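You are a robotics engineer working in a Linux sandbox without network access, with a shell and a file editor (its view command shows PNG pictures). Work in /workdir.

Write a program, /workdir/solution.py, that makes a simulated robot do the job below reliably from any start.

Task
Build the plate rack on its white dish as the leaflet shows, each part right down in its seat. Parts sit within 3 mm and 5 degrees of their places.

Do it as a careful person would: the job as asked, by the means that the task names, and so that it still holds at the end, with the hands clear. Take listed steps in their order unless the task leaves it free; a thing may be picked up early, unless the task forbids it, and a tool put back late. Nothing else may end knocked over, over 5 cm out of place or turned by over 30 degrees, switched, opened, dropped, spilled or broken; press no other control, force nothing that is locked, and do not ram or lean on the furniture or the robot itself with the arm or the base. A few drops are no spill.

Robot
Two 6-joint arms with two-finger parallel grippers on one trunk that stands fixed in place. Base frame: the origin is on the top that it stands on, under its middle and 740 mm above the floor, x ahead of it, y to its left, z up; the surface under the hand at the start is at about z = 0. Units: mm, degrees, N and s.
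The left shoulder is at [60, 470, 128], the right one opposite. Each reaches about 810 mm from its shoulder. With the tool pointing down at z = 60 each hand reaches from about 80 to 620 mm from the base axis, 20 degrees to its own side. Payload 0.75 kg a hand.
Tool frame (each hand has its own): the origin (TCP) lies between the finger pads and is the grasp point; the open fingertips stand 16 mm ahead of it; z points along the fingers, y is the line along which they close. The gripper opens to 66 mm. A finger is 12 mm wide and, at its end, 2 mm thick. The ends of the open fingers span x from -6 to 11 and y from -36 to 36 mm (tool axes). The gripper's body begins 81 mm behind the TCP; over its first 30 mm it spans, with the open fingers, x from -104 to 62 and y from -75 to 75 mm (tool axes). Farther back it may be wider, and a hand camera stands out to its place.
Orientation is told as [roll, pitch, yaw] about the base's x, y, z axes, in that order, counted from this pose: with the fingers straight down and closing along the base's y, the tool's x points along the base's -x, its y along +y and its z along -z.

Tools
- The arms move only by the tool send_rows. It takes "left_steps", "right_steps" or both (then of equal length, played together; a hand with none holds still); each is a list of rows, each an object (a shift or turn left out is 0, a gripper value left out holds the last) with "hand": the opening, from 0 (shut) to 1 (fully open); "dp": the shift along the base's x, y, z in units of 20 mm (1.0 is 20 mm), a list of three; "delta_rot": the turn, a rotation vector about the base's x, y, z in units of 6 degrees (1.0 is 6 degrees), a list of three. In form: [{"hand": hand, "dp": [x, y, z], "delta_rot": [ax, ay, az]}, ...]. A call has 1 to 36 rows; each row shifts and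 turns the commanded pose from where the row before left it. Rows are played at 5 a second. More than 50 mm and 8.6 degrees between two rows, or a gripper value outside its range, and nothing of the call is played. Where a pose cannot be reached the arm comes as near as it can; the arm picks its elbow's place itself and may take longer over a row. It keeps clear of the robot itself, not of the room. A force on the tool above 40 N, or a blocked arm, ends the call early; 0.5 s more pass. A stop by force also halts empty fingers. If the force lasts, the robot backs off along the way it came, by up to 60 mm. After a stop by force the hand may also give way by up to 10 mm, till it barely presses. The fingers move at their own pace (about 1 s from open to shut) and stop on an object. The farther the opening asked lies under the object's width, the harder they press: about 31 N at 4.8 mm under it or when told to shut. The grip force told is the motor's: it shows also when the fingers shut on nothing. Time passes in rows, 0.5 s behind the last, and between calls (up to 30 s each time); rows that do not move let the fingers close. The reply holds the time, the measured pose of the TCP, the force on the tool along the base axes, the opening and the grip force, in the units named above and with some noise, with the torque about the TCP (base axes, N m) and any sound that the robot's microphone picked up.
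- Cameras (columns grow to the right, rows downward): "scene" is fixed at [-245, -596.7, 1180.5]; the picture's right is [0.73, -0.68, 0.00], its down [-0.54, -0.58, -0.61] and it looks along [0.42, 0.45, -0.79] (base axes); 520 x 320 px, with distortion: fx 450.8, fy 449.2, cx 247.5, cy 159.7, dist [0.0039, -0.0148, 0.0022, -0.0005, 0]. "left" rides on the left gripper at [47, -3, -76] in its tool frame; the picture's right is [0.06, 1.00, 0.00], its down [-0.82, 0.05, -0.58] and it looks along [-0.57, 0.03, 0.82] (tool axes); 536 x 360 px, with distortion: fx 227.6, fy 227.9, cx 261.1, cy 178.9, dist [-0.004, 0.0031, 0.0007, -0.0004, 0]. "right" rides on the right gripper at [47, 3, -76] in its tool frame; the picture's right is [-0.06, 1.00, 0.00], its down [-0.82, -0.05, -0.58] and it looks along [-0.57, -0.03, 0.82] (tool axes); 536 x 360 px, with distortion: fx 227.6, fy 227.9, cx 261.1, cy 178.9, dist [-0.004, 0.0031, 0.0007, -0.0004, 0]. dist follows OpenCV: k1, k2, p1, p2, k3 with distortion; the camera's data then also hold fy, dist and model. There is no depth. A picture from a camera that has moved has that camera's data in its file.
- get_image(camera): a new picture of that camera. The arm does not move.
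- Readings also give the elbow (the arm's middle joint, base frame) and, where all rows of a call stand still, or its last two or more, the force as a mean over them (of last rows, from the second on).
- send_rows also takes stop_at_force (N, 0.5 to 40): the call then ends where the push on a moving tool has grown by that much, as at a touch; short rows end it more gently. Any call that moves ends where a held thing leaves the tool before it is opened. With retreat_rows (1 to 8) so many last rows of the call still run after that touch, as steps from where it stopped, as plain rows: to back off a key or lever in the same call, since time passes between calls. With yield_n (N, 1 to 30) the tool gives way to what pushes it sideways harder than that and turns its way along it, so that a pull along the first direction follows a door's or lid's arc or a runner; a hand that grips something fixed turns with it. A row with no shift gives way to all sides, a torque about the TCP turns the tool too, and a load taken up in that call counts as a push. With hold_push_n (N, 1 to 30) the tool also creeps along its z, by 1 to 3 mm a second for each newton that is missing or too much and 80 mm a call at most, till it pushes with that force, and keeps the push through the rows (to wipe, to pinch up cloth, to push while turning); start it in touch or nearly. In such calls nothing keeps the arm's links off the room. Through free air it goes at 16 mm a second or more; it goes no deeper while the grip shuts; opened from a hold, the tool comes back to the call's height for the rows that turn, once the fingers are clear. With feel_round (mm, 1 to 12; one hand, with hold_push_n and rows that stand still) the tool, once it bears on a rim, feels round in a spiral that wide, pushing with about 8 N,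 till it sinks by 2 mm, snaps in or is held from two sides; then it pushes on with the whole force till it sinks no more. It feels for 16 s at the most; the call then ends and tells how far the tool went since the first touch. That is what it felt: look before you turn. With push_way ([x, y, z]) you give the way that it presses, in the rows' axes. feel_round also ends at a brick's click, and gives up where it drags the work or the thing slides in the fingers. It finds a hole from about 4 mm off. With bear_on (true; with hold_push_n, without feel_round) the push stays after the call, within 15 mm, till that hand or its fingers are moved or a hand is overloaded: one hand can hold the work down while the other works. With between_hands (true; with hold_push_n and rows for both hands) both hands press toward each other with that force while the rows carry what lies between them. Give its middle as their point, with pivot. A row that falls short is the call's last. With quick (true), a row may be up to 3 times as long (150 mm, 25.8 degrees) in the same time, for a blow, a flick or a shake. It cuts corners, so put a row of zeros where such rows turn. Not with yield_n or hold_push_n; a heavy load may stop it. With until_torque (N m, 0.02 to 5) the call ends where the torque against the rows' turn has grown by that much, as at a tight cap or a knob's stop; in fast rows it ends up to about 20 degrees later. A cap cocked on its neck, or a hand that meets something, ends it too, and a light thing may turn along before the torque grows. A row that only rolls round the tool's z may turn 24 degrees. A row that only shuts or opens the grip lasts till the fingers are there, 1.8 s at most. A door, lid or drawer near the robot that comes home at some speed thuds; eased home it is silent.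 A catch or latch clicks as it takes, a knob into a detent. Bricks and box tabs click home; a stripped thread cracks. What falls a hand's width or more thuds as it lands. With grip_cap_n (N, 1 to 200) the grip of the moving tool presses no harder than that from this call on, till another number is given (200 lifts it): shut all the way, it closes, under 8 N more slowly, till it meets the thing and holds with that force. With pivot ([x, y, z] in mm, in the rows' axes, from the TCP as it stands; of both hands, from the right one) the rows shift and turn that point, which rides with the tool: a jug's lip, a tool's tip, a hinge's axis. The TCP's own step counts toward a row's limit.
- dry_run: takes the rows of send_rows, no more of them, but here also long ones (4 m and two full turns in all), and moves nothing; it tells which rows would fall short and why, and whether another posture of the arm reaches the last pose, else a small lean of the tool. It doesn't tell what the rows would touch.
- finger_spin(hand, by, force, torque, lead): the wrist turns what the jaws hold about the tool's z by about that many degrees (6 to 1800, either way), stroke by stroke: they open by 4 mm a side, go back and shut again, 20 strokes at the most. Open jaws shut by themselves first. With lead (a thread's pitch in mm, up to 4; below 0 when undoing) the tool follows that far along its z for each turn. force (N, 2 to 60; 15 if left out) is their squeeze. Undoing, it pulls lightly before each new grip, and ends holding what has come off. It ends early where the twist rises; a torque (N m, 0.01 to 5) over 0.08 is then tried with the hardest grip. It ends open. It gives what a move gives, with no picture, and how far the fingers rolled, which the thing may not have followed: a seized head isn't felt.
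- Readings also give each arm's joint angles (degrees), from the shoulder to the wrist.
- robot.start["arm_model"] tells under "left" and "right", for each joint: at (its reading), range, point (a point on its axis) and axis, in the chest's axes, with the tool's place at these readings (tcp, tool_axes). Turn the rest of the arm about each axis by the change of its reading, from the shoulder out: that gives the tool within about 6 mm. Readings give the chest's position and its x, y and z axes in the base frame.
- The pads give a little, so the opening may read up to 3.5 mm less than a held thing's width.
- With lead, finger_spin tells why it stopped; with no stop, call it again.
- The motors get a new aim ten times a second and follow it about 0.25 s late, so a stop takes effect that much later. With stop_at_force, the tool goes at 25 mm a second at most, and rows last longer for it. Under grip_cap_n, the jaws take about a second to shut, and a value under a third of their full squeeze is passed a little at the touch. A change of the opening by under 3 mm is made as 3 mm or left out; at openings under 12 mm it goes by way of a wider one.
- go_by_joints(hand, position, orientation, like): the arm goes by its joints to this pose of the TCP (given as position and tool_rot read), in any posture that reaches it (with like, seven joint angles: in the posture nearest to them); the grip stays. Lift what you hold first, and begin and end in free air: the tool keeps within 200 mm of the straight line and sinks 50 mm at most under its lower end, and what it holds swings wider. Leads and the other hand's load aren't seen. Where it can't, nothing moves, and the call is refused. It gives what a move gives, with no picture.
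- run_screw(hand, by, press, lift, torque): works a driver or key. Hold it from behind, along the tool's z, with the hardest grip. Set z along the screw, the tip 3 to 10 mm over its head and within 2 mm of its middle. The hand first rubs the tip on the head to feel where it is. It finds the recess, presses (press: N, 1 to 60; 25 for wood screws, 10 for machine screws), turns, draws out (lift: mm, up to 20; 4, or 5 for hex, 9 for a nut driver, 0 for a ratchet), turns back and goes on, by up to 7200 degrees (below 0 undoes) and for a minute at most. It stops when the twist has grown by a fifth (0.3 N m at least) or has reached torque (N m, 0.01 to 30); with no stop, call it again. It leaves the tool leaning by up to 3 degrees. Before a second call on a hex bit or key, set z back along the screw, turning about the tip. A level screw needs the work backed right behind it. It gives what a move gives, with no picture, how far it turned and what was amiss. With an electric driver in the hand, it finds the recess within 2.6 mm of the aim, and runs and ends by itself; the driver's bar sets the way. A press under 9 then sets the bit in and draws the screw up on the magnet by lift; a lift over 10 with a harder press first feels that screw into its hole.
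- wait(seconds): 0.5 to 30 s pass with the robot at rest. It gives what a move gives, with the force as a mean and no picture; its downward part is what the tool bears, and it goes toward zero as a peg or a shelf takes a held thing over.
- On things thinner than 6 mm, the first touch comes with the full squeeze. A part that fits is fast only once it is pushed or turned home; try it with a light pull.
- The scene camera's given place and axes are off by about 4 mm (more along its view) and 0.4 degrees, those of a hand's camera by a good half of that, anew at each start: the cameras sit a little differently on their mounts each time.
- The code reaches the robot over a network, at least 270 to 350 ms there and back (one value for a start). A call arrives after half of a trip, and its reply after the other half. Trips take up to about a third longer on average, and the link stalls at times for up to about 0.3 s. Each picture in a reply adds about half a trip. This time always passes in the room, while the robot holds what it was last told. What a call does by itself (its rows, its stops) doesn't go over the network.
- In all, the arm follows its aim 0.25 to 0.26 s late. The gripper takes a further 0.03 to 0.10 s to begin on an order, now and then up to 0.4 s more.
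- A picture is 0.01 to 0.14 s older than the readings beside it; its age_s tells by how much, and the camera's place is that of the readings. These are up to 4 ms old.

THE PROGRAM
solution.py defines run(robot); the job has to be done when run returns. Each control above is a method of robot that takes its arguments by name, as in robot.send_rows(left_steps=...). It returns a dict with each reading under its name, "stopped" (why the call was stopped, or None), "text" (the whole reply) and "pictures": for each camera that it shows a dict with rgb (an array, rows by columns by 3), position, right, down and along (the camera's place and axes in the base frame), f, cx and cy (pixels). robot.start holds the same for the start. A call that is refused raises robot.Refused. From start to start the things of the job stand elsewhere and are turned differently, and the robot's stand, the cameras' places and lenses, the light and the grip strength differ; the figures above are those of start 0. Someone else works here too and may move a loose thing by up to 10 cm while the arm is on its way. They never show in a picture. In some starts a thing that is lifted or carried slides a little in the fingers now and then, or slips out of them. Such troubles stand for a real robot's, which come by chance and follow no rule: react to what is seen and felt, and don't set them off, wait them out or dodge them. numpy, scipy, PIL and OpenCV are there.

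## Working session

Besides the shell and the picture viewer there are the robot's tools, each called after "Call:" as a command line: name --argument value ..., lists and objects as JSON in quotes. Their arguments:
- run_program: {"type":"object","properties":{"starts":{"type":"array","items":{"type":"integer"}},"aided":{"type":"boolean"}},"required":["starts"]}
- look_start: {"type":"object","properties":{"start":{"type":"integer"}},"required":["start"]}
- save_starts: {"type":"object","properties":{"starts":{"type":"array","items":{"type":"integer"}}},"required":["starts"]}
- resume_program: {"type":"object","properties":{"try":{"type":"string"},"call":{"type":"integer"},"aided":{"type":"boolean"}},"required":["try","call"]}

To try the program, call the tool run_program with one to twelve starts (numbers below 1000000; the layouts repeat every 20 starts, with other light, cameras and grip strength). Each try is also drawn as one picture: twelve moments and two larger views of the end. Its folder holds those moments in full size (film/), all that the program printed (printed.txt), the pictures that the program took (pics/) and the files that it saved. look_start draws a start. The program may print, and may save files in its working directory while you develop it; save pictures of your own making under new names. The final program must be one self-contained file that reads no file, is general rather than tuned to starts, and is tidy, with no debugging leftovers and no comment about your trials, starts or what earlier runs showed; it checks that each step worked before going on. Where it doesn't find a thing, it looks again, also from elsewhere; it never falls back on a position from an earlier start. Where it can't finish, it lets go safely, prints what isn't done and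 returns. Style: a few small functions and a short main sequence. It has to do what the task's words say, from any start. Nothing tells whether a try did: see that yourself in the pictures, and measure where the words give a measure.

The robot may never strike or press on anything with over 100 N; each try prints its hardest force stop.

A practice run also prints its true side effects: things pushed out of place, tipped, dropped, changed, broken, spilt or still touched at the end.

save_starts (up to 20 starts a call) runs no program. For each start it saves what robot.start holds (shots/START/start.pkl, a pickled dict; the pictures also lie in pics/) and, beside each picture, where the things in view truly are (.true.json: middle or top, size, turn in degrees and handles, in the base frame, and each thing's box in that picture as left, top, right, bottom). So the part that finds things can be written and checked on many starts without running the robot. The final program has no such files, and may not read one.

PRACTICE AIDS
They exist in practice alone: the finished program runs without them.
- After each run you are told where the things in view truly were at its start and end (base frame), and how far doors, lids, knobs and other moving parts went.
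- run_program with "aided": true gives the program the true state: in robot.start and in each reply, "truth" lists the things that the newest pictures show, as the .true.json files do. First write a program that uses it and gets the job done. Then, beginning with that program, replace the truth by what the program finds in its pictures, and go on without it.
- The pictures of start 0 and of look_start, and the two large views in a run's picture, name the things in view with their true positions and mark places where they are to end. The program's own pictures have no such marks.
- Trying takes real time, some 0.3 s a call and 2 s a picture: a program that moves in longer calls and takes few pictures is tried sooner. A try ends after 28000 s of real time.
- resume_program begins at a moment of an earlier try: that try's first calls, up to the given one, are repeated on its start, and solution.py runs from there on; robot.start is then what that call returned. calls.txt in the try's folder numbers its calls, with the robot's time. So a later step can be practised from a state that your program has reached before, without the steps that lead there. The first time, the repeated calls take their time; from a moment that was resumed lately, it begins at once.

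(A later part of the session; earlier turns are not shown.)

```bash
cd /workdir && ls && wc -l src/*.py && cat build.py && cat sub.py
```

```text
ba.pkl
ba.py
build.py
cams.pkl
core0.py
crop.py
ds
ds.py
err.py
ev.py
exp1.py
fake.py
hp.py
j2.py
j3.py
j4.py
j5.py
jlog.py
leaf2.py
lg.sh
lib1.py
log.pkl
m0.py
mont.py
old
pics
plot.py
poses.py
prog.py
raw.py
rc.py
replay.py
rp.py
runs
shapes0.py
sheet.py
shots
solution.py
src
start0
sub.py
survey.py
t10.py
t11.py
t12.py
t13.py
t14.py
t15.py
t2.py
t3.py
t4.py
t5.py
t6.py
t7.py
t8.py
t9.py
t_det.py
t_survey.py
v
viz.py
   96 src/a_geometry.py
  165 src/b_shapes.py
  283 src/c_vision.py
  191 src/d_arm.py
   96 src/da_seats.py
  198 src/e_scene.py
  159 src/f_moves.py
  302 src/g_skills.py
  102 src/z_debug.py
 1592 total
import glob,sys
parts=sorted(glob.glob('/workdir/src/[a-y]*_*.py'))
s=''.join(open(p).read() for p in parts).rstrip()+'\n'
open('/workdir/prog.py','w').write(s)
if len(sys.argv)>1:
    if sys.argv[1]=='debug': s+='\n\n'+open('/workdir/src/z_debug.py').read()
    if len(sys.argv)>2: s=s.replace('RESUME = None','RESUME = %r'%('/workdir/runs/%s/snap_%04d.pkl'%(sys.argv[2],int(sys.argv[3]))))
    open('/workdir/solution.py','w').write(s)
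print(len(s.splitlines()),'lines')
def sub(f,a,b,n=1):
    f=f if '/' in f else [p for p in __import__('glob').glob('/workdir/src/'+f+'_*.py')][0]
    s=open(f).read(); assert s.count(a)>=1,(f,a); assert n!=1 or s.count(a)==1,('many',f,a); open(f,'w').write(s.replace(a,b))
```

```bash
cd /workdir && cat src/a_geometry.py src/b_shapes.py
```

```text
"""Builds the plate rack on its dish in the leaflet's order: bars, rails, hoops, pegs, cup, divider.

Every thing has an edge model that is matched in the hand cameras' pictures.  One Kalman filter holds
the poses of all things together with the errors of both arms, so each picture both places the things
and calibrates the arm that took it.  Units are mm and radians, unless a name says degrees.
"""
from collections import namedtuple
from itertools import islice, product

import cv2
import numpy as np
from scipy.linalg import block_diag
from scipy.spatial.transform import Rotation

AXES = np.eye(3)
BOARD_TOP = 16.0
RANDOM = np.random.default_rng(0)


class Trouble(Exception):
    """A step did not work; the text says what was seen or felt."""


def first(entry):
    return entry[0]


# ---------------------------------------------------------------- poses

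def pose(position, rotation=AXES):
    T = np.eye(4)
    T[:3, :3], T[:3, 3] = rotation, position
    return T


def at(x=0, y=0, z=0, roll=0, pitch=0, yaw=0):
    """A pose from a position and three angles in degrees."""
    return pose((x, y, z), Rotation.from_euler("xyz", [roll, pitch, yaw], degrees=True).as_matrix())


def pointing_down(*args, **kwargs):
    """A tool pose, with the angles counted from fingers straight down."""
    return at(*args, **kwargs) @ at(pitch=180)


def framed(position, axes):
    """A pose from three axes that are only nearly square."""
    u, _, vt = np.linalg.svd(np.transpose(axes))
    return pose(position, u @ vt)


def inv(T):
    return pose(-T[:3, :3].T @ T[:3, 3], T[:3, :3].T)


def apply(T, points):
    return points @ T[:3, :3].T + T[:3, 3]


def raised(T, height):
    return pose((0, 0, height)) @ T


def pose_of(twist):
    return pose(twist[:3], cv2.Rodrigues(np.array(twist[3:], float))[0])


def twist_of(T):
    return np.r_[T[:3, 3], Rotation.from_matrix(T[:3, :3]).as_rotvec()]


def step_between(a, b):
    """The shift and the turn, both in base axes, that lead from pose a to pose b."""
    return twist_of(pose(b[:3, 3] - a[:3, 3], b[:3, :3] @ a[:3, :3].T))


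def stepped(T, step):
    return pose(T[:3, 3] + step[:3], pose_of(step)[:3, :3] @ T[:3, :3])


def adjoint(T):
    """The matrix that takes a twist from the frame T to the frame that T is given in."""
    (x, y, z), R = T[:3, 3], T[:3, :3]
    return np.block([[R, np.array([[0, -z, y], [z, 0, -x], [-y, x, 0]]) @ R], [0 * R, R]])


def spread(mm, degrees, frame=np.eye(4)):
    """The covariance of a twist with these deviations along and about the axes of a frame."""
    root = adjoint(frame) * np.r_[np.ones(3) * mm, np.ones(3) * np.radians(degrees)]
    return root @ root.T


def unit(vectors):
    return vectors / (np.linalg.norm(vectors, axis=-1, keepdims=True) + 1e-12)


# ---------------------------------------------------------------- shapes

WOOD, TEAL, PALE_TEAL, BLUE, WHITE, STEEL, HOLE = range(7)


def spaced(a, b, step):
    a, b = np.array(a, float), np.array(b, float)
    length = np.linalg.norm(b - a)
    count, margin = max(1, round(length / step)), min(1 / length, 0.4)
    return a + (margin + (1 - 2 * margin) * (np.arange(count) + 0.5) / count)[:, None] * (b - a)


def edge_rows(points, way, face_a, face_b, colour, radius=0, width=0):
    """Edge samples, one a row: point, direction, normals of its two faces, colour, a rod's radius and width."""
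    vectors = [np.broadcast_to(v, points.shape) for v in (points, way, face_a, face_b)]
    return np.hstack(vectors + [np.tile([colour, radius, width], (len(points), 1))])


def box_edges(boxes, colour, steps=(4, 3, 4), above=-1.0):
    """The outer edges of a solid made of boxes (x0, x1, y0, y1, z0, z1)."""
    boxes = np.reshape(boxes, (-1, 3, 2)).astype(float)
    rows = []
    for box, i, side_j, side_k in product(boxes, range(3), (0, 1), (0, 1)):
        j, k = (i + 1) % 3, (i + 2) % 3
        ends = np.zeros((2, 3))
        ends[:, i], ends[:, j], ends[:, k] = box[i], box[j, side_j], box[k, side_k]
        points, a, b = spaced(*ends, steps[i]), AXES[j] * (2 * side_j - 1), AXES[k] * (2 * side_k - 1)
        buried = np.min([box_distance(points + 0.1 * way, boxes) for way in (a + b, a - b, b - a)], axis=0) == 0
        rows.append(edge_rows(points[~buried & (points[:, 2] > above)], AXES[i], a, b, colour))
    return np.vstack(rows)


def rod_edges(path, radius, colour, width=0):
    """The two sides of a rod; with a width, each side only counts where the other one is seen too."""
    return np.vstack([edge_rows(spaced(a, b, 4), side * unit(np.subtract(b, a)), 0, 0, colour, radius, width)
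                      for a, b in zip(path, path[1:]) for side in (1, -1)])


def ring_edges(centre, radius, colour, up=1, count=12):
    angles = (np.arange(count) + 0.5) * 2 * np.pi / count
    out = np.c_[np.cos(angles), np.sin(angles), 0 * angles]
    return edge_rows(centre + radius * out, np.cross(AXES[2], out), up * AXES[2],
                     -out if colour == HOLE else out, colour)


def tip_edges(centre, radius, colour):
    """The outline of an upright rod's rounded end."""
    rows = ring_edges(centre, 0, colour, count=16)
    return edge_rows(rows[:, :3], rows[:, 3:6], 0, 0, colour, radius)


def box_distance(points, boxes):
    """How far each point lies from the nearest box."""
    outside = np.maximum(boxes[:, :, 0] - points[:, None], points[:, None] - boxes[:, :, 1])
    return np.linalg.norm(np.maximum(outside, 0), axis=2).min(axis=1)


def walls(x, y, thickness, z0, z1, shift=0.0):
    """Four boxes round an opening of half sizes x and y, shifted along y."""
    X, y0, y1 = x + thickness, shift - y, shift + y
    return [(-X, X, y0 - thickness, y0, z0, z1), (-X, X, y1, y1 + thickness, z0, z1),
            (-X, -x, y0, y1, z0, z1), (x, X, y0, y1, z0, z1)]


class Shape:
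    """Edges to match in pictures, and boxes that hide what is behind them; the origin is under the middle."""

    def __init__(self, edges, boxes):
        self.edges = np.vstack(edges)
        self.boxes = np.reshape(boxes, (-1, 3, 2)).astype(float)
        self.size = self.boxes[:, :, 1].max(axis=0) - self.boxes[:, :, 0].min(axis=0)

    def with_parts(self, shape, places):
        """The look of a stand with its parts in it."""
        edges = [shape.edges[::2] + np.r_[T[:3, 3], np.zeros(12)] for T in places]
        boxes = [shape.boxes + T[:3, 3:] for T in places]
        return Shape([self.edges] + edges, np.vstack([self.boxes] + boxes))


DISH_FLOOR, BAR_FRAMES, CUP_FRAME = 6.0, (-61.0, 139.0), -133.2
BAR_NOTCH, BAR_HOLE, RAIL_NOTCH, RAIL_HOLES = 46.0, 80.0, 100.0, np.arange(-75.0, 76, 30)


def dish_shape():
    frames = [box for y in BAR_FRAMES for box in walls(96.3, 9.75, 3.74, DISH_FLOOR, 14, y)]
    frames += walls(66, 28.85, 3.74, DISH_FLOOR, 14, CUP_FRAME)
    return Shape([box_edges(frames, BLUE, (5, 1.7, 4), DISH_FLOOR + 1.5)], frames + walls(102.4, 171, 8.6, 0, 13.8))


def beam_shape(x, y, whole, notched, notch, gap, holes, radius):
    """A wooden beam: one layer of it is whole, the other has two notches, and its top has holes."""
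    spans = [(-x, -notch - gap), (gap - notch, notch - gap), (notch + gap, x)]
    boxes = [(-x, x, -y, y, *whole)] + [(*span, -y, y, *notched) for span in spans]
    return Shape([box_edges(boxes, WOOD)] + [ring_edges(hole, radius, HOLE) for hole in holes], boxes)


def hoop_shape():
    bend = [(36 + 10 * np.sin(a), 0, 86 + 10 * np.cos(a)) for a in np.radians([0, 30, 60, 90])]
    edges = [rod_edges([(-x, y, z) for x, y, z in bend[::-1]] + bend, 2.9, STEEL, 5.8)]
    boxes = [(-46, 46, -2.7, 2.7, 93.3, 98.7)]
    for x in (-46, 46):
        edges += [rod_edges([(x, 0, 86), (x, 0, 3)], 2.9, STEEL), tip_edges((x, 0, 3), 2.9, STEEL)]
        boxes.append((x - 2.7, x + 2.7, -2.7, 2.7, 0, 93))
    return Shape(edges, boxes)


def cup_shape():
    sides = walls(62.25, 25.25, 2.75, 0, 85)
    ribs = [(x - 1.75, x + 1.75, y - 2.25, y + 2.25, 0, 82.9) for x in (-4.5, 4.5) for y in (-23, 23)]
    sides.append((-62.25, 62.25, -25.25, 25.25, 0, 3.5))
    return Shape([box_edges(sides, TEAL), box_edges(ribs, TEAL, (1.5,) * 3, 82.7)], sides + ribs)


def peg_shape():
    ends = [ring_edges((0, 0, z), 4.8, PALE_TEAL, up, 20) for z, up in ((0.6, -1), (109.4, 1))]
    return Shape([rod_edges([(0, 0, 0), (0, 0, 110)], 5, PALE_TEAL)] + ends, [(-4, 4, -4, 4, 0, 110)])


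def block_shape(colour, *boxes):
    return Shape([box_edges(boxes, colour)], boxes)


SHAPES = {
    "dish": dish_shape(),
    "bar": beam_shape(95, 9, (0, 25.4), (25.4, 40), BAR_NOTCH, 8.36, [(x, 0, 39.3) for x in (-80, 80)], 5.1),
    "rail": beam_shape(125, 8, (10.3, 36), (0, 10.3), RAIL_NOTCH, 9.6, [(x, 0, 34.4) for x in RAIL_HOLES], 3.45),
    "hoop": hoop_shape(),
    "peg": peg_shape(),
    "cup": cup_shape(),
    "divider": block_shape(WHITE, (-24.5, 24.5, -2, 2, 0, 100)),
    "hoop stand": block_shape(WOOD, (-54.2, -37.8, -107, 107, 0, 31), (37.8, 54.2, -107, 107, 0, 31)),
    "peg stand": block_shape(WOOD, (-95, 95, -10, 10, 0, 31)),
    "divider stand": block_shape(WOOD, (-31, 31, -8.9, 8.9, 0, 19.8)),
}
STANDS = {"hoop stand": ("hoop", 27, [at(0, y, 4) for y in range(-90, 91, 36)]),
          "peg stand": ("peg", 27, [at(x, 0, 4) for x in range(-72, 73, 48)]),
          "divider stand": ("divider", 20, [at()])}
STOCKED = {stand: SHAPES[stand].with_parts(SHAPES[kind], places) for stand, (kind, _, places) in STANDS.items()}
LIES = {"bar": [(0, 0), (90, 0), (180, 0), (0, 90)], "rail": [(0, 0), (90, 0), (180, 0), (0, 90)],
        "cup": [(0, 0), (90, 0), (180, 0), (0, 90)], "peg": [(0, 0), (90, 0)], "hoop": [(90, 0)], "divider": [(90, 0)]}


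def resting(kind, roll=0, pitch=0):
    """The pose of a thing that rests on z = 0 with its middle over the origin, turned as one of its LIES tells."""
    size, turn = SHAPES[kind].size, at(roll=roll, pitch=pitch)
    return raised(turn @ at(z=-size[2] / 2), abs(turn[2, :3]) @ size / 2)


def finger_hulls(opening):
    """The corners of the two fingers and their knuckles in the tool frame."""
    back = [(-27, 6.5, -54), (-27, 25, -54), (19, 19, -35)]
    finger = back + [(7.5, 0, 17), (-2.5, 0, 17), (7.5, 2, 17), (19, 4, -35)]
    knuckle = back + [(26.7, 5, -47), (26.4, 23, -45), (27, 25, -50), (24, 24.5, -57), (18, 26, -67), (18, 6, -67)]
    return [np.add(hull, (0, opening / 2, 0)) * (1, side, 1) for hull in (finger, knuckle) for side in (1, -1)]


def hand_boxes(opening):
    """Boxes that hold the fingers, the gripper's body and its camera, in the tool frame."""
    slices = [(-6, 11, 4, 11, 17), (-7, 11, 6, 5, 11), (-9, 12, 8, -1, 5), (-11, 13, 10, -8, -1),
              (-15, 16, 14, -20, -8), (-20, 19, 19, -35, -20), (-30, 28, 26, -81, -35)]
    fingers = [(x0, x1, *sorted([side * opening / 2, side * (opening / 2 + thick)]), z0, z1)
               for x0, x1, thick, z0, z1 in slices for side in (1, -1)]
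    return np.reshape(fingers + [(-104, 62, -75, 75, -240, -81), (30, 72, -25, 25, -120, -66)], (-1, 3, 2))
```

```bash
cd /workdir && cat src/c_vision.py src/d_arm.py
```

```text
# ---------------------------------------------------------------- pictures

EDGE_BIAS = 0.5


def soft(x, width):
    return 1 / (1 + np.exp(-np.clip(x / width, -30, 30)))


def white_of(rgb):
    """The level of a picture's brightest tenth, with the tint of its brightest greys that aren't overexposed."""
    colours = cv2.GaussianBlur(rgb, (0, 0), 2).reshape(-1, 3).astype(np.float32)
    low, high = colours.min(axis=1), colours.max(axis=1)
    grey = (high < 240) & (low > 0.72 * high)
    tint = np.median(colours[grey & (low >= np.percentile(low[grey], 90))], axis=0)
    return tint * np.percentile(low, 95) / tint.min()


def colour_maps(image):
    """For each colour of edge, how well each pixel of a white-balanced picture fits it."""
    red, green, blue = np.moveaxis(image, 2, 0)
    wood = soft(green - blue - 0.72 * (red - green), 0.006) * soft(red - blue - 0.25 * green - 0.03, 0.012)
    teal = soft(0.74 * green - red - 0.01, 0.012)
    pale_teal = soft(0.9 * green - red - 0.005, 0.012)
    frame = soft(blue - 1.06 * red - 0.01, 0.012) * (1 - teal) * soft(blue - 0.2, 0.03)
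    neutral = soft(0.15 * green + 0.015 - abs(red - blue), 0.012) * (1 - teal)
    white = soft(image.min(axis=2) - 0.42, 0.05) * (1 - wood)
    steel = 0.62 + 0.38 * neutral * soft(green - 0.25, 0.04)
    return np.array([wood, teal, pale_teal, frame, white, steel, wood], np.float32)


def contrast(step, level):
    """From 0 to 1: how clear an edge is that has this step of colour at this brightness."""
    return step ** 2 / (step ** 2 + (0.07 * (level + 0.25)) ** 2) * (0.6 + 0.4 * step / (step + 0.15))


class View:
    """A hand camera's picture, with the arm's joint readings at that moment."""

    def __init__(self, picture, arm):
        self.lens, self.arm, self.q = picture, arm, arm.q
        self.image = cv2.GaussianBlur(picture["rgb"].astype(np.float32), (0, 0), 0.5) / arm.white
        self.colours = colour_maps(self.image)
        self.free = np.pad(np.ones(np.subtract(self.image.shape[:2], 6), np.uint8), 3)
        self.free = self.free_of([apply(inv(arm.mount()), hull) for hull in finger_hulls(arm.opening)], 6)

    def camera(self):
        return self.arm.tool(self.q) @ self.arm.mount()

    def pixels(self, points):
        lens, depth = self.lens, np.maximum(points[..., 2], 3)
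        a, b = np.clip(points[..., 0] / depth, -20, 20), np.clip(points[..., 1] / depth, -20, 20)
        (k1, k2, p1, p2, _), r = lens["dist"], np.minimum(a * a + b * b, 3)
        bulge = 1 + k1 * r + k2 * r * r
        return np.stack([(a * (bulge + 2 * (p1 * b + p2 * a)) + p2 * r) * lens["f"] + lens["cx"],
                         (b * (bulge + 2 * (p1 * b + p2 * a)) + p1 * r) * lens["fy"] + lens["cy"]], axis=-1)

    def cells(self, pixels):
        """The row and column of each pixel, kept within the picture."""
        cells = np.clip(pixels.round().astype(int), 0, np.subtract(self.free.shape[::-1], 1))
        return cells[..., 1], cells[..., 0]

    def free_of(self, hulls, margin):
        """The mask of usable pixels without those near these convex solids (camera frame)."""
        covered = np.zeros_like(self.free)
        for hull in hulls:
            cv2.fillConvexPoly(covered, cv2.convexHull(self.pixels(hull).round().astype(np.int32)), 1)
        return self.free * (1 - cv2.dilate(covered, np.ones((2 * margin + 1,) * 2, np.uint8)))


def outline(edges, T):
    """Edge samples at one or many poses in the camera frame: points, outward normals, facing?, crease?"""
    point, way, a, b = (edges[:, i:i + 3] @ np.swapaxes(T[..., :3, :3], -1, -2) for i in (0, 3, 6, 9))
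    point = point + T[..., None, :3, 3]
    ray, radius = unit(point), edges[:, 13]
    normal = np.cross(way, ray)
    seen_a, seen_b = -(a * ray).sum(-1), -(b * ray).sum(-1)
    apart = 400 * np.linalg.norm(normal, axis=-1) / np.linalg.norm(point, axis=-1)
    facing = ((np.maximum(seen_a, seen_b) > 0.05) | (radius > 0)) & (apart > 0.2 + np.arange(len(edges)) * 0.618 % 0.8)
    normal = unit(normal) * np.where((normal * (a + b)).sum(-1, keepdims=True) < 0, -1, 1)
    return point + normal * radius[:, None], normal, facing, np.minimum(seen_a, seen_b) > 0.03


def hidden(points, boxes, T, grow):
    """Which points (camera frame) lie behind the boxes of a thing at pose T."""
    eye, rays = inv(T)[:3, 3], (points @ T[:3, :3] + 1e-9)[:, None]
    t0, t1 = (boxes[:, :, 0] - grow - eye) / rays, (boxes[:, :, 1] + grow - eye) / rays
    enter, leave = np.minimum(t0, t1).max(axis=2), np.maximum(t0, t1).min(axis=2)
    end = 1 - (1 + 3 * max(grow, 0)) / np.linalg.norm(rays, axis=2)
    return ((enter < leave) & (enter > 0) & (enter < end)).any(axis=1)


def visible_edges(view, shape, T, others):
    """A shape's unhidden samples: pixels, normals, crease?, colours, pixel widths, pixel shifts per twist."""
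    points, normals, facing, crease = outline(shape.edges, T)
    pixels = view.pixels(points)
    keep = np.flatnonzero(facing & (points[:, 2] > 20) & (view.free[view.cells(pixels)] > 0))
    for boxes, place, grow in [(shape.boxes, T, -0.3)] + [(other.boxes, place, 0.3) for other, place in others]:
        if len(keep):
            keep = keep[~hidden(points[keep], boxes, place, grow)]
    widths = np.linalg.norm(pixels - view.pixels(points - normals * shape.edges[:, 14:]), axis=1)[keep]
    points, normals = points[keep], unit(normals[keep, :2])
    slope = np.c_[normals, -(normals * points[:, :2]).sum(1) / points[:, 2]] * view.lens["f"] / points[:, 2:]
    slope = slope @ T[:3, :3]
    shifts = np.c_[slope, np.cross(apply(inv(T), points), slope)]
    return pixels[keep], normals, crease[keep], shape.edges[keep, 12].astype(int), widths, shifts


def single_edges(view, pixels, normals, crease, colours, reach):
    """Along each sample's normal, in half pixels: the offsets of picture edges and how well they suit it."""
    offsets = np.arange(-reach - 2, reach + 2.1, 0.5)

    def profile(image, aside=0):
        spots = (pixels + aside * normals[:, ::-1] * (-1, 1))[:, None] + offsets[:, None] * normals[:, None]
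        return cv2.remap(image, spots.astype(np.float32), None, cv2.INTER_LINEAR, borderMode=cv2.BORDER_REPLICATE)

    shade = sum(profile(view.image, aside) for aside in (-1, 0, 1)) / 3
    change = shade[:, 2:] - shade[:, :-2]
    step = cv2.GaussianBlur(np.linalg.norm(change, axis=2), (3, 1), 0)
    before, step, after = step[:, 2:-4], step[:, 3:-3], step[:, 4:-2]
    fits = sum(profile(view.colours[c]) * (colours == c)[:, None] for c in set(colours))
    inner, outer = fits[:, 1:-7], fits[:, 7:-1]
    suits = np.where(crease[:, None], np.maximum(inner, outer) * (0.3 + 0.7 * np.minimum(inner, outer)),
                     inner * (1 - 0.4 * outer))
    suits = np.where((colours == HOLE)[:, None], inner * (change[:, 3:-3].sum(axis=2) < 0), suits)
    suits = suits * ((step > before) & (step >= after)) * profile(view.free)[:, 4:-4]
    fine = 0.25 * np.clip((before - after) / np.minimum(before - 2 * step + after, -1e-6), -1, 1)
    return offsets[4:-4] + fine, suits * contrast(step, shade[:, 4:-4].mean(axis=2))


def edges_across(view, pixels, normals, crease, colours, widths, reach):
    """Like single_edges, but a sample with a width suits much less where no edge faces it that far off."""
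    offsets, suits = single_edges(view, pixels, normals, crease, colours, reach)
    rod = widths > 0
    if rod.any():
        opposite = (pixels - widths[:, None] * normals)[rod], -normals[rod], crease[rod], colours[rod]
        other = cv2.dilate(single_edges(view, *opposite, reach)[1][:, ::-1], np.ones((1, 5)))
        suits[rod] *= 0.35 + 0.85 * np.minimum(other / 0.3, 1)
    return offsets, suits


def met_edges(suits, moves, blur):
    """For each row of pixel moves, one for each sample: how many samples then lie on an edge that suits them."""
    table = cv2.GaussianBlur(cv2.dilate(suits.astype(np.float32), np.ones((1, int(2 * blur) | 1))), (0, 1), blur)
    columns = np.clip((2 * moves).round().astype(int) + table.shape[1] // 2, 0, table.shape[1] - 1)
    return table[np.arange(len(table)), columns].sum(axis=1)


def coarse_twist(shifts, root, suits, reach):
    """A random search within the covariance root @ root.T for the twist that meets the most edges."""
    some = RANDOM.permutation(len(shifts))[:300]
    modes = root @ np.linalg.svd(shifts[some] @ root, full_matrices=False)[2][:8].T
    tries = RANDOM.normal(size=(100 * reach, modes.shape[1]))
    for width in (0.4, 0.25, 0.15, 0.1):
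        scores = met_edges(suits[some], tries @ (shifts[some] @ modes).T, reach / 5) - 0.5 * (tries ** 2).sum(axis=1)
        best = tries[np.argsort(-scores)[:25]]
        tries = np.vstack([best, np.repeat(best, reach, 0) + width * RANDOM.normal(size=(25 * reach, len(best.T)))])
    return modes @ best[0]


def neighbouring_twist(twist, origin, prior, information, shifts, suits, reach):
    """The best twist along the ways that change each of its numbers at the least cost, to leave a wrong edge."""
    ways = np.linalg.inv(np.linalg.inv(prior) + information)
    ways /= np.percentile(np.abs(shifts @ ways), 98, axis=0) + 1e-9
    tries = twist + (np.arange(-reach, reach + 1)[:, None, None] * ways.T).reshape(-1, len(twist))
    scores = met_edges(suits, (tries - origin) @ shifts.T, 1.5)
    return tries[np.argmax(scores - 0.25 * (tries @ np.linalg.inv(prior) * tries).sum(axis=1))]


def fine_twist(twist, prior, shifts, offsets, suits, widths):
    """Draws the samples to the edges near them; gives the twist, the information on it and each sample's score."""
    for width in widths:
        votes = suits * np.exp(-0.5 * ((offsets - (shifts @ twist)[:, None]) / width) ** 2)
        weights = 1 / (votes.sum(axis=1) + 0.15)
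        information = shifts.T @ (shifts * (weights * votes.sum(axis=1))[:, None])
        pull = shifts.T @ (weights * (votes * offsets).sum(axis=1))
        twist = prior @ np.linalg.solve(np.eye(len(prior)) + information @ prior, pull)
    return twist, information, votes.max(axis=1)


def last_twist(twist, prior, shifts, offsets, suits, owners):
    """Like fine_twist, but light and blur may make each thing's outline seem a little swollen or shrunk."""
    size, swell = len(twist), EDGE_BIAS ** 2 * np.eye(owners.shape[1])
    twist, full, scores = fine_twist(np.r_[twist, 0 * owners[0]], block_diag(prior, swell), np.c_[shifts, owners],
                                     offsets, suits, (1.5, 1.2, 1, 0.8, 0.8))
    shared = full[:size, size:] @ np.linalg.solve(full[size:, size:] + np.linalg.inv(swell), full[size:, :size])
    return twist[:size], full[:size, :size] - shared, scores


def grade(scores, shifts):
    """How well samples match: their mean, but less if those that fix the place along one of the axes don't."""
    if len(scores) < 10:
        return 0.0
    share = unit(shifts[:, :3]) ** 2
    share /= share.max(axis=0) + 0.01
    return min(scores.mean(), 1.5 * ((scores @ share + 0.8) / (share.sum(axis=0) + 2)).min())


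def match(view, group, prior, others):
    """Fits (shape, pose in the camera frame) pairs to a picture, starting from a joint covariance.

    Gives their twists, the information that the picture holds on these, and each one's grade and sample count.
    """
    twist, root, reach = np.zeros(len(prior)), np.linalg.cholesky(prior), None
    while reach != 3:
        placed = [(shape, T @ pose_of(part)) for (shape, T), part in zip(group, twist.reshape(-1, 6))]
        found = [visible_edges(view, *placed[k], placed[:k] + placed[k + 1:] + others) for k in range(len(group))]
        owner = np.concatenate([np.full(len(edges[0]), k) for k, edges in enumerate(found)])
        if len(owner) < 6:
            return 0 * twist, 0 * prior, np.zeros(len(group)), np.zeros(len(group))
        *samples, own_shifts = map(np.concatenate, zip(*found))
        shifts = (np.eye(len(group))[owner][:, :, None] * own_shifts[:, None]).reshape(len(owner), -1)
        doubt = np.percentile(np.linalg.norm(shifts @ root, axis=1), 90)
        reach = int(np.clip(4 * doubt + 1, 12, 36)) if reach is None else 12 if reach > 12 else 3
        (offsets, suits), origin = edges_across(view, *samples, reach), twist
        data = prior, shifts, offsets + (shifts @ origin)[:, None], suits
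        if reach > 3:
            twist = twist + coarse_twist(shifts, root * min(1.5, reach / (3 * doubt)), suits, reach)
            twist, information, _ = fine_twist(twist, *data, (2.5, 2, 1.5))
            for _ in range(3):
                twist = neighbouring_twist(twist, origin, prior, information, shifts, suits, 10)
                twist, information, _ = fine_twist(twist, *data, (1.5, 1.2))
    twist, information, scores = last_twist(twist, *data, np.eye(len(group))[owner])
    grades = [grade(scores[owner == k], own_shifts[owner == k]) for k in range(len(group))]
    return twist, information, np.array(grades), np.bincount(owner, minlength=len(group))


def edge_evidence(view, colour):
    """For twelve directions of the outward normal: is there an edge of this colour near each pixel?"""
    dx, dy = (cv2.Sobel(view.image, -1, *order) / 8 for order in ((1, 0), (0, 1)))
    xx, xy, yy = ((a * b) @ np.ones(3, np.float32) for a, b in ((dx, dx), (dx, dy), (dy, dy)))
    clear, doubled = contrast(0.8 * np.sqrt(xx + yy), view.image[..., 1]), np.arctan2(2 * xy, xx - yy)
    maps = []
    for angle in np.arange(12, dtype=np.float32) * np.float32(np.pi / 6):
        inner, outer = (np.roll(view.colours[colour], (round(k * np.sin(angle)), round(k * np.cos(angle))), (0, 1))
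                        for k in (2, -2))
        maps.append(cv2.dilate(clear * (np.cos(doubled - 2 * angle) > 0.7) * inner * (1 - 0.4 * outer), None,
                               iterations=3))
    return maps


def coloured_poses(view, edges, layers, attitude, free):
    """Of all places and turns on the table near the camera, those that put these samples on their colours."""
    into_camera, reach = inv(view.camera()), np.linalg.norm(edges[:, :2], axis=1).max()
    spots = np.mgrid[60:660:5, -580:580:5, 0:1].reshape(3, -1).T @ into_camera[:3, :3].T
    middles = spots + apply(into_camera @ attitude, edges[:, :3].mean(axis=0))
    rows, columns = view.cells(view.pixels(middles))
    spots = spots[(np.linalg.norm(middles, axis=1) < 450) & (rows > 0) & (rows < 300)
                  & (columns > 0) & (columns < free.shape[1] - 1)].astype(np.float32)
    turns = np.array([into_camera @ at(yaw=yaw) @ attitude for yaw in np.arange(0, 360, np.clip(300 / reach, 3, 6))])
    worth = free * np.where([cv2.dilate(layer, None, iterations=3) > 0.4 for layer in view.colours], 2, -3)
    turn, spot = np.indices((len(turns), len(spots))).reshape(2, -1)
    credit = np.zeros(len(turn), np.int16)
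    for point, layer in zip(edges[:30, :3], layers):
        offsets = (turns @ np.r_[point, 1])[:, :3].astype(np.float32)
        credit += worth[layer][view.cells(view.pixels(offsets[turn] + spots[spot]))]
        keep = credit >= min(np.percentile(credit, 55 if len(credit) > 3000 else 0), credit.max() - 4)
        turn, spot, credit = turn[keep], spot[keep], credit[keep]
    keep = np.argsort(-credit)[:2000]
    poses = turns[turn[keep]]
    poses[:, :3, 3] += spots[spot[keep]]
    return poses


def likely_poses(view, shape, attitude, free, count=3):
    """Scans a picture for a shape that rests in this attitude; gives the best (score, pose) pairs."""
    edges = RANDOM.permutation(shape.edges[shape.edges[:, 12] != HOLE])[:160]
    colours, layer = np.unique(edges[:, 12].astype(int), return_inverse=True)
    telling = edges[np.argsort(edges[:, 12] == STEEL, kind="stable")]
    poses = coloured_poses(view, telling, telling[:, 12].astype(int), attitude, free)
    evidence = np.array([edge_evidence(view, colour) for colour in colours])
    points, normals, facing, _ = outline(edges, poses)
    cells = view.cells(view.pixels(points))
    direction = np.round(np.arctan2(normals[..., 1], normals[..., 0]) * 6 / np.pi).astype(int) % 12
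    scores = (facing * free[cells] * (evidence[(layer, direction) + cells] - 0.25)).sum(axis=1) / facing.sum(axis=1)
    best, middles = [], points.mean(axis=1)
    for _ in range(count):
        k = scores.argmax()
        best.append((scores[k], view.camera() @ poses[k]))
        scores[np.linalg.norm(middles - middles[k], axis=1) < 15] = -1
    return best


# ---------------------------------------------------------------- arms

JOINTS = [0, 1, 3, 4, 5, 6]
FULL_OPENING, EMPTY = 66.0, 0.5
PADS = at(z=10)
BASE, OFFSET, SAG, GAIN, DRIFT, MOUNT = range(6)
ARM_DOUBT = np.array([[6, 6, 4, *np.radians([1.0, 1.0, 1.5])],
                      np.radians([2.5] * 6),
                      np.radians([0, 0.4, 0.6, 0.8, 0.8, 0]),
                      [0.01] * 6,
                      [0.8, 0.8, 0.8, *np.radians([0.2] * 3)],
                      [2, 2, 2, *np.radians([0.3] * 3)]])
DEAD_BAND = np.radians([0.16, 0.28, 0.45, 0.13, 0.2, 0.13])
DEAD_BAND_PER_LOAD, GIVE_PER_LOAD = np.radians([[0, 0.07, 0, 0, 0, 0], [0, 0.14, 0.09, 0.8, 0, 0]])


def eased(count):
    """Fractions of a way that starts and ends gently."""
    return (1 - np.cos(np.arange(1, count + 1) * np.pi / count)) / 2


class Arm:
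    """One arm: its readings, a model of where its tool truly is, and moves that allow for joint friction."""

    def __init__(self, robot, side, slot):
        start, self.robot, self.side, self.slot = robot.start, robot, side, slot
        model, chest = start["arm_model"][side], framed(start["chest position"], start["chest axes"])
        self.zero, self.limits = (np.radians(model[key])[JOINTS] for key in ("at", "range"))
        self.hinges = apply(chest, np.array(model["point"])[JOINTS])
        self.axes = unit(np.array(model["axis"])[JOINTS] @ chest[:3, :3].T)
        self.home = chest @ framed(model["tcp"], model["tool_axes"])
        self.error, self.load = np.zeros((6, 6)), 0.0
        self.move, self.held, self.origin = None, None, None
        self.read(start)
        self.way, self.last_seen_from = np.zeros(6), self.chain(self.q)[0]
        self.command = self.aim(self.q)
        self.camera_place = inv(self.last_seen_from) @ self.camera_of(start["pictures"][side])
        self.white = white_of(start["pictures"][side]["rgb"])

    @staticmethod
    def camera_of(picture):
        return framed(picture["position"], [picture[axis] for axis in ("right", "down", "along")])

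    def read(self, reply):
        told = pointing_down(*reply[self.side + "_position"], *reply[self.side + "_tool_rot"])
        self.q = self.invert(self.chain, told, np.radians(reply[self.side + "_joint angles"])[JOINTS])[0]
        self.opening = reply[self.side + "_opening"]

    def chain(self, q):
        """The tool's pose at these joint angles and the twist of each joint, as a column."""
        T, axes, hinges = np.eye(4), [], []
        for axis, hinge, angle in zip(self.axes, self.hinges, q - self.zero):
            axes.append(T[:3, :3] @ axis)
            hinges.append(apply(T, hinge))
            turn = cv2.Rodrigues(axis * angle)[0]
            T = T @ pose(hinge - turn @ hinge, turn)
        return T @ self.home, np.c_[np.cross(hinges, axes), axes].T, hinges

    def weight_torques(self, q):
        """What the links' weight and the load put on each joint, in N m."""
        T, twists, hinges = self.chain(q)
        masses = [(0.8, (hinges[1] + hinges[2]) / 2, 2), (0.8, (hinges[2] + hinges[4]) / 2, 3),
                  (0.9, apply(T, -110 * AXES[2]), 6), (self.load, T[:3, 3], 6)]
        return sum(-9.81e-3 * kg * (twists[2] + twists[3] * y - twists[4] * x) * (np.arange(6) < joints)
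                   for kg, (x, y, _), joints in masses)

    def true_chain(self, q):
        """Like chain, with the arm's errors as far as they are known."""
        error, foot = self.error, pose(self.hinges[0])
        T, twists, _ = self.chain(q + error[OFFSET] + error[SAG] * self.weight_torques(q)
                                  + error[GAIN] * (q - self.zero))
        stand = foot @ pose_of(error[BASE]) @ inv(foot)
        return stand @ T @ pose_of(error[DRIFT]), adjoint(stand) @ twists

    def tool(self, q=None):
        return self.true_chain(self.q if q is None else q)[0]

    def mount(self):
        return self.camera_place @ pose_of(self.error[MOUNT])

    def twists(self, q, size, camera=False):
        """How the tool, or its camera, moves with each number of the filter's state."""
        T, joints = self.true_chain(q)
        matrix = np.zeros((6, size))
        matrix[:, self.slot] = np.hstack([adjoint(pose(self.hinges[0])), joints, joints * self.weight_torques(q),
                                          joints * (q - self.zero), adjoint(T), adjoint(T @ self.mount()) * camera])
        return matrix

    def correct(self, change):
        self.error += change.reshape(6, 6)

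    @staticmethod
    def invert(chain, goal, q):
        """Joint angles near q that bring the tool to the goal, and whether they get it there."""
        weight = np.array([1, 1, 1, 200, 200, 200])
        for _ in range(25):
            T, twists = chain(q)[:2]
            miss = step_between(T, goal) * weight
            if np.linalg.norm(miss) < 0.01:
                return q, True
            slope = adjoint(pose(-T[:3, 3])) @ twists * weight[:, None]
            step = np.linalg.solve(slope.T @ slope + 4 * np.eye(6), slope.T @ miss)
            q = (q + step * min(1, 0.5 / np.abs(step).max()) + np.pi) % (2 * np.pi) - np.pi
        return q, False

    def solve(self, goal, margin=3, seed=None):
        """The readings at which the tool truly is at the goal, or None if that is not well within reach."""
        if seed is None:
            x, y, _ = apply(goal, -200 * AXES[2]) - self.hinges[1]
            seed = np.array([-np.arctan2(y, x), 0.2, 1.3, 0, 1.5, 0])
            seed[5] = np.arctan2(*(inv(goal) @ self.chain(seed)[0])[1::-1, 0])
        q, there = self.invert(self.true_chain, goal, seed)
        room = np.minimum(q - self.limits[:, 0], self.limits[:, 1] - q) - np.radians([0, 0, 22, 0, 0, 0])
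        return q if there and np.degrees(room.min()) > margin else None

    def picture(self):
        picture = self.robot.get_image(camera=self.side)["pictures"][self.side]
        self.q = self.invert(self.chain, self.camera_of(picture) @ inv(self.camera_place), self.q)[0]
        return View(picture, self)

    def send(self, rows, **options):
        """Plays rows; tells why the robot stopped them, if it did, which puts its command where the tool is."""
        for first in range(0, len(rows), 36):
            reply = self.robot.send_rows(**{self.side + "_steps": rows[first:first + 36]}, **options)
            self.read(reply)
            if options: LOG('send', options, [l for l in reply['text'].splitlines() if 'went' in l], reply[self.side+'_ft_force'])
            if reply["stopped"]:
                self.command, self.way = self.chain(self.q)[0], np.zeros(6)
                return reply["stopped"]
        return None

    def aim(self, q):
        """The pose to command for these readings, allowing for the arm's sag and each joint's friction."""
        load = self.weight_torques(q)
        return self.chain(q - GIVE_PER_LOAD * load + self.way * (DEAD_BAND + DEAD_BAND_PER_LOAD * abs(load)))[0]

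    def follow(self, path):
        """Plays joint readings, one a row; a share of what the tool misses the last by is allowed for from now on."""
        rows = []
        for before, q in zip([self.q] + path, path):
            self.way = np.clip(self.way + np.clip((q - before) / np.radians(0.04), -0.6, 0.6), -1, 1)
            last, self.command = self.command, self.aim(q)
            step = step_between(last, self.command) / np.repeat([20, np.radians(6)], 3)
            count = int(max(np.linalg.norm(step[:3]) / 2.4, np.linalg.norm(step[3:]) / 1.4)) + 1
            rows += [{"dp": (step[:3] / count).tolist(), "delta_rot": (step[3:] / count).tolist()}] * count
        stopped = self.send(rows)
        if stopped:
            raise Trouble(f"the {self.side} arm was stopped: {stopped}")
        miss = step_between(self.chain(path[-1])[0], self.chain(self.q)[0])
        self.command = stepped(self.command, 0.6 * miss / max(1, np.linalg.norm(miss[:3]) / 5))

    def slide(self, goal, speed=8.0):
        """Moves the tool straight to the goal, at so many mm a row."""
        start, q, path = self.tool(), self.q, []
        step = step_between(start, goal)
        for part in eased(int(max(np.linalg.norm(step[:3]), 200 * np.linalg.norm(step[3:])) / speed) + 5):
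            q, there = self.invert(self.true_chain, stepped(start, part * step), q)
            if not there:
                raise Trouble(f"the {self.side} arm cannot reach that far")
            path.append(q)
        self.follow(path)

    def settle(self, goal, points=np.zeros(3), within=1.0):
        """Slides again and again until these points of the tool frame are where the goal puts them."""
        for tries in range(7):
            miss = np.linalg.norm((apply(self.tool(), points) - apply(goal, points)) * (1, 1, 0.3), axis=-1).max()
            LOG('  settle', (apply(self.tool(), points) - apply(goal, points)).ravel())
            if miss < within + 0.2 * tries:
                return
            self.slide(goal)
        raise Trouble(f"the {self.side} arm stays {miss:.1f} mm off its aim")

    def feel_down(self):
        """Has the robot feel round for a hole under what it holds and press it in."""
        if not self.send([{}] * 5, hold_push_n=9, push_way=[0, 0, -1], feel_round=2.5):
            self.touch_down(35, 1.4, 2)

    def touch_down(self, depth, step, force):
        """Goes down by this depth at the most, so many mm a row, till it meets this force."""
        rows = [{"dp": [0, 0, -step / 20]}] * round(depth / step)
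        self.command = raised(self.command, -step * len(rows))
        self.send(rows, stop_at_force=force)

    def set_opening(self, opening):
        if abs(opening - self.opening) > 1:
            self.send([{"hand": opening / FULL_OPENING}] * 2)

    def close(self):
        self.send([{"hand": 0.0}] * 3)
```

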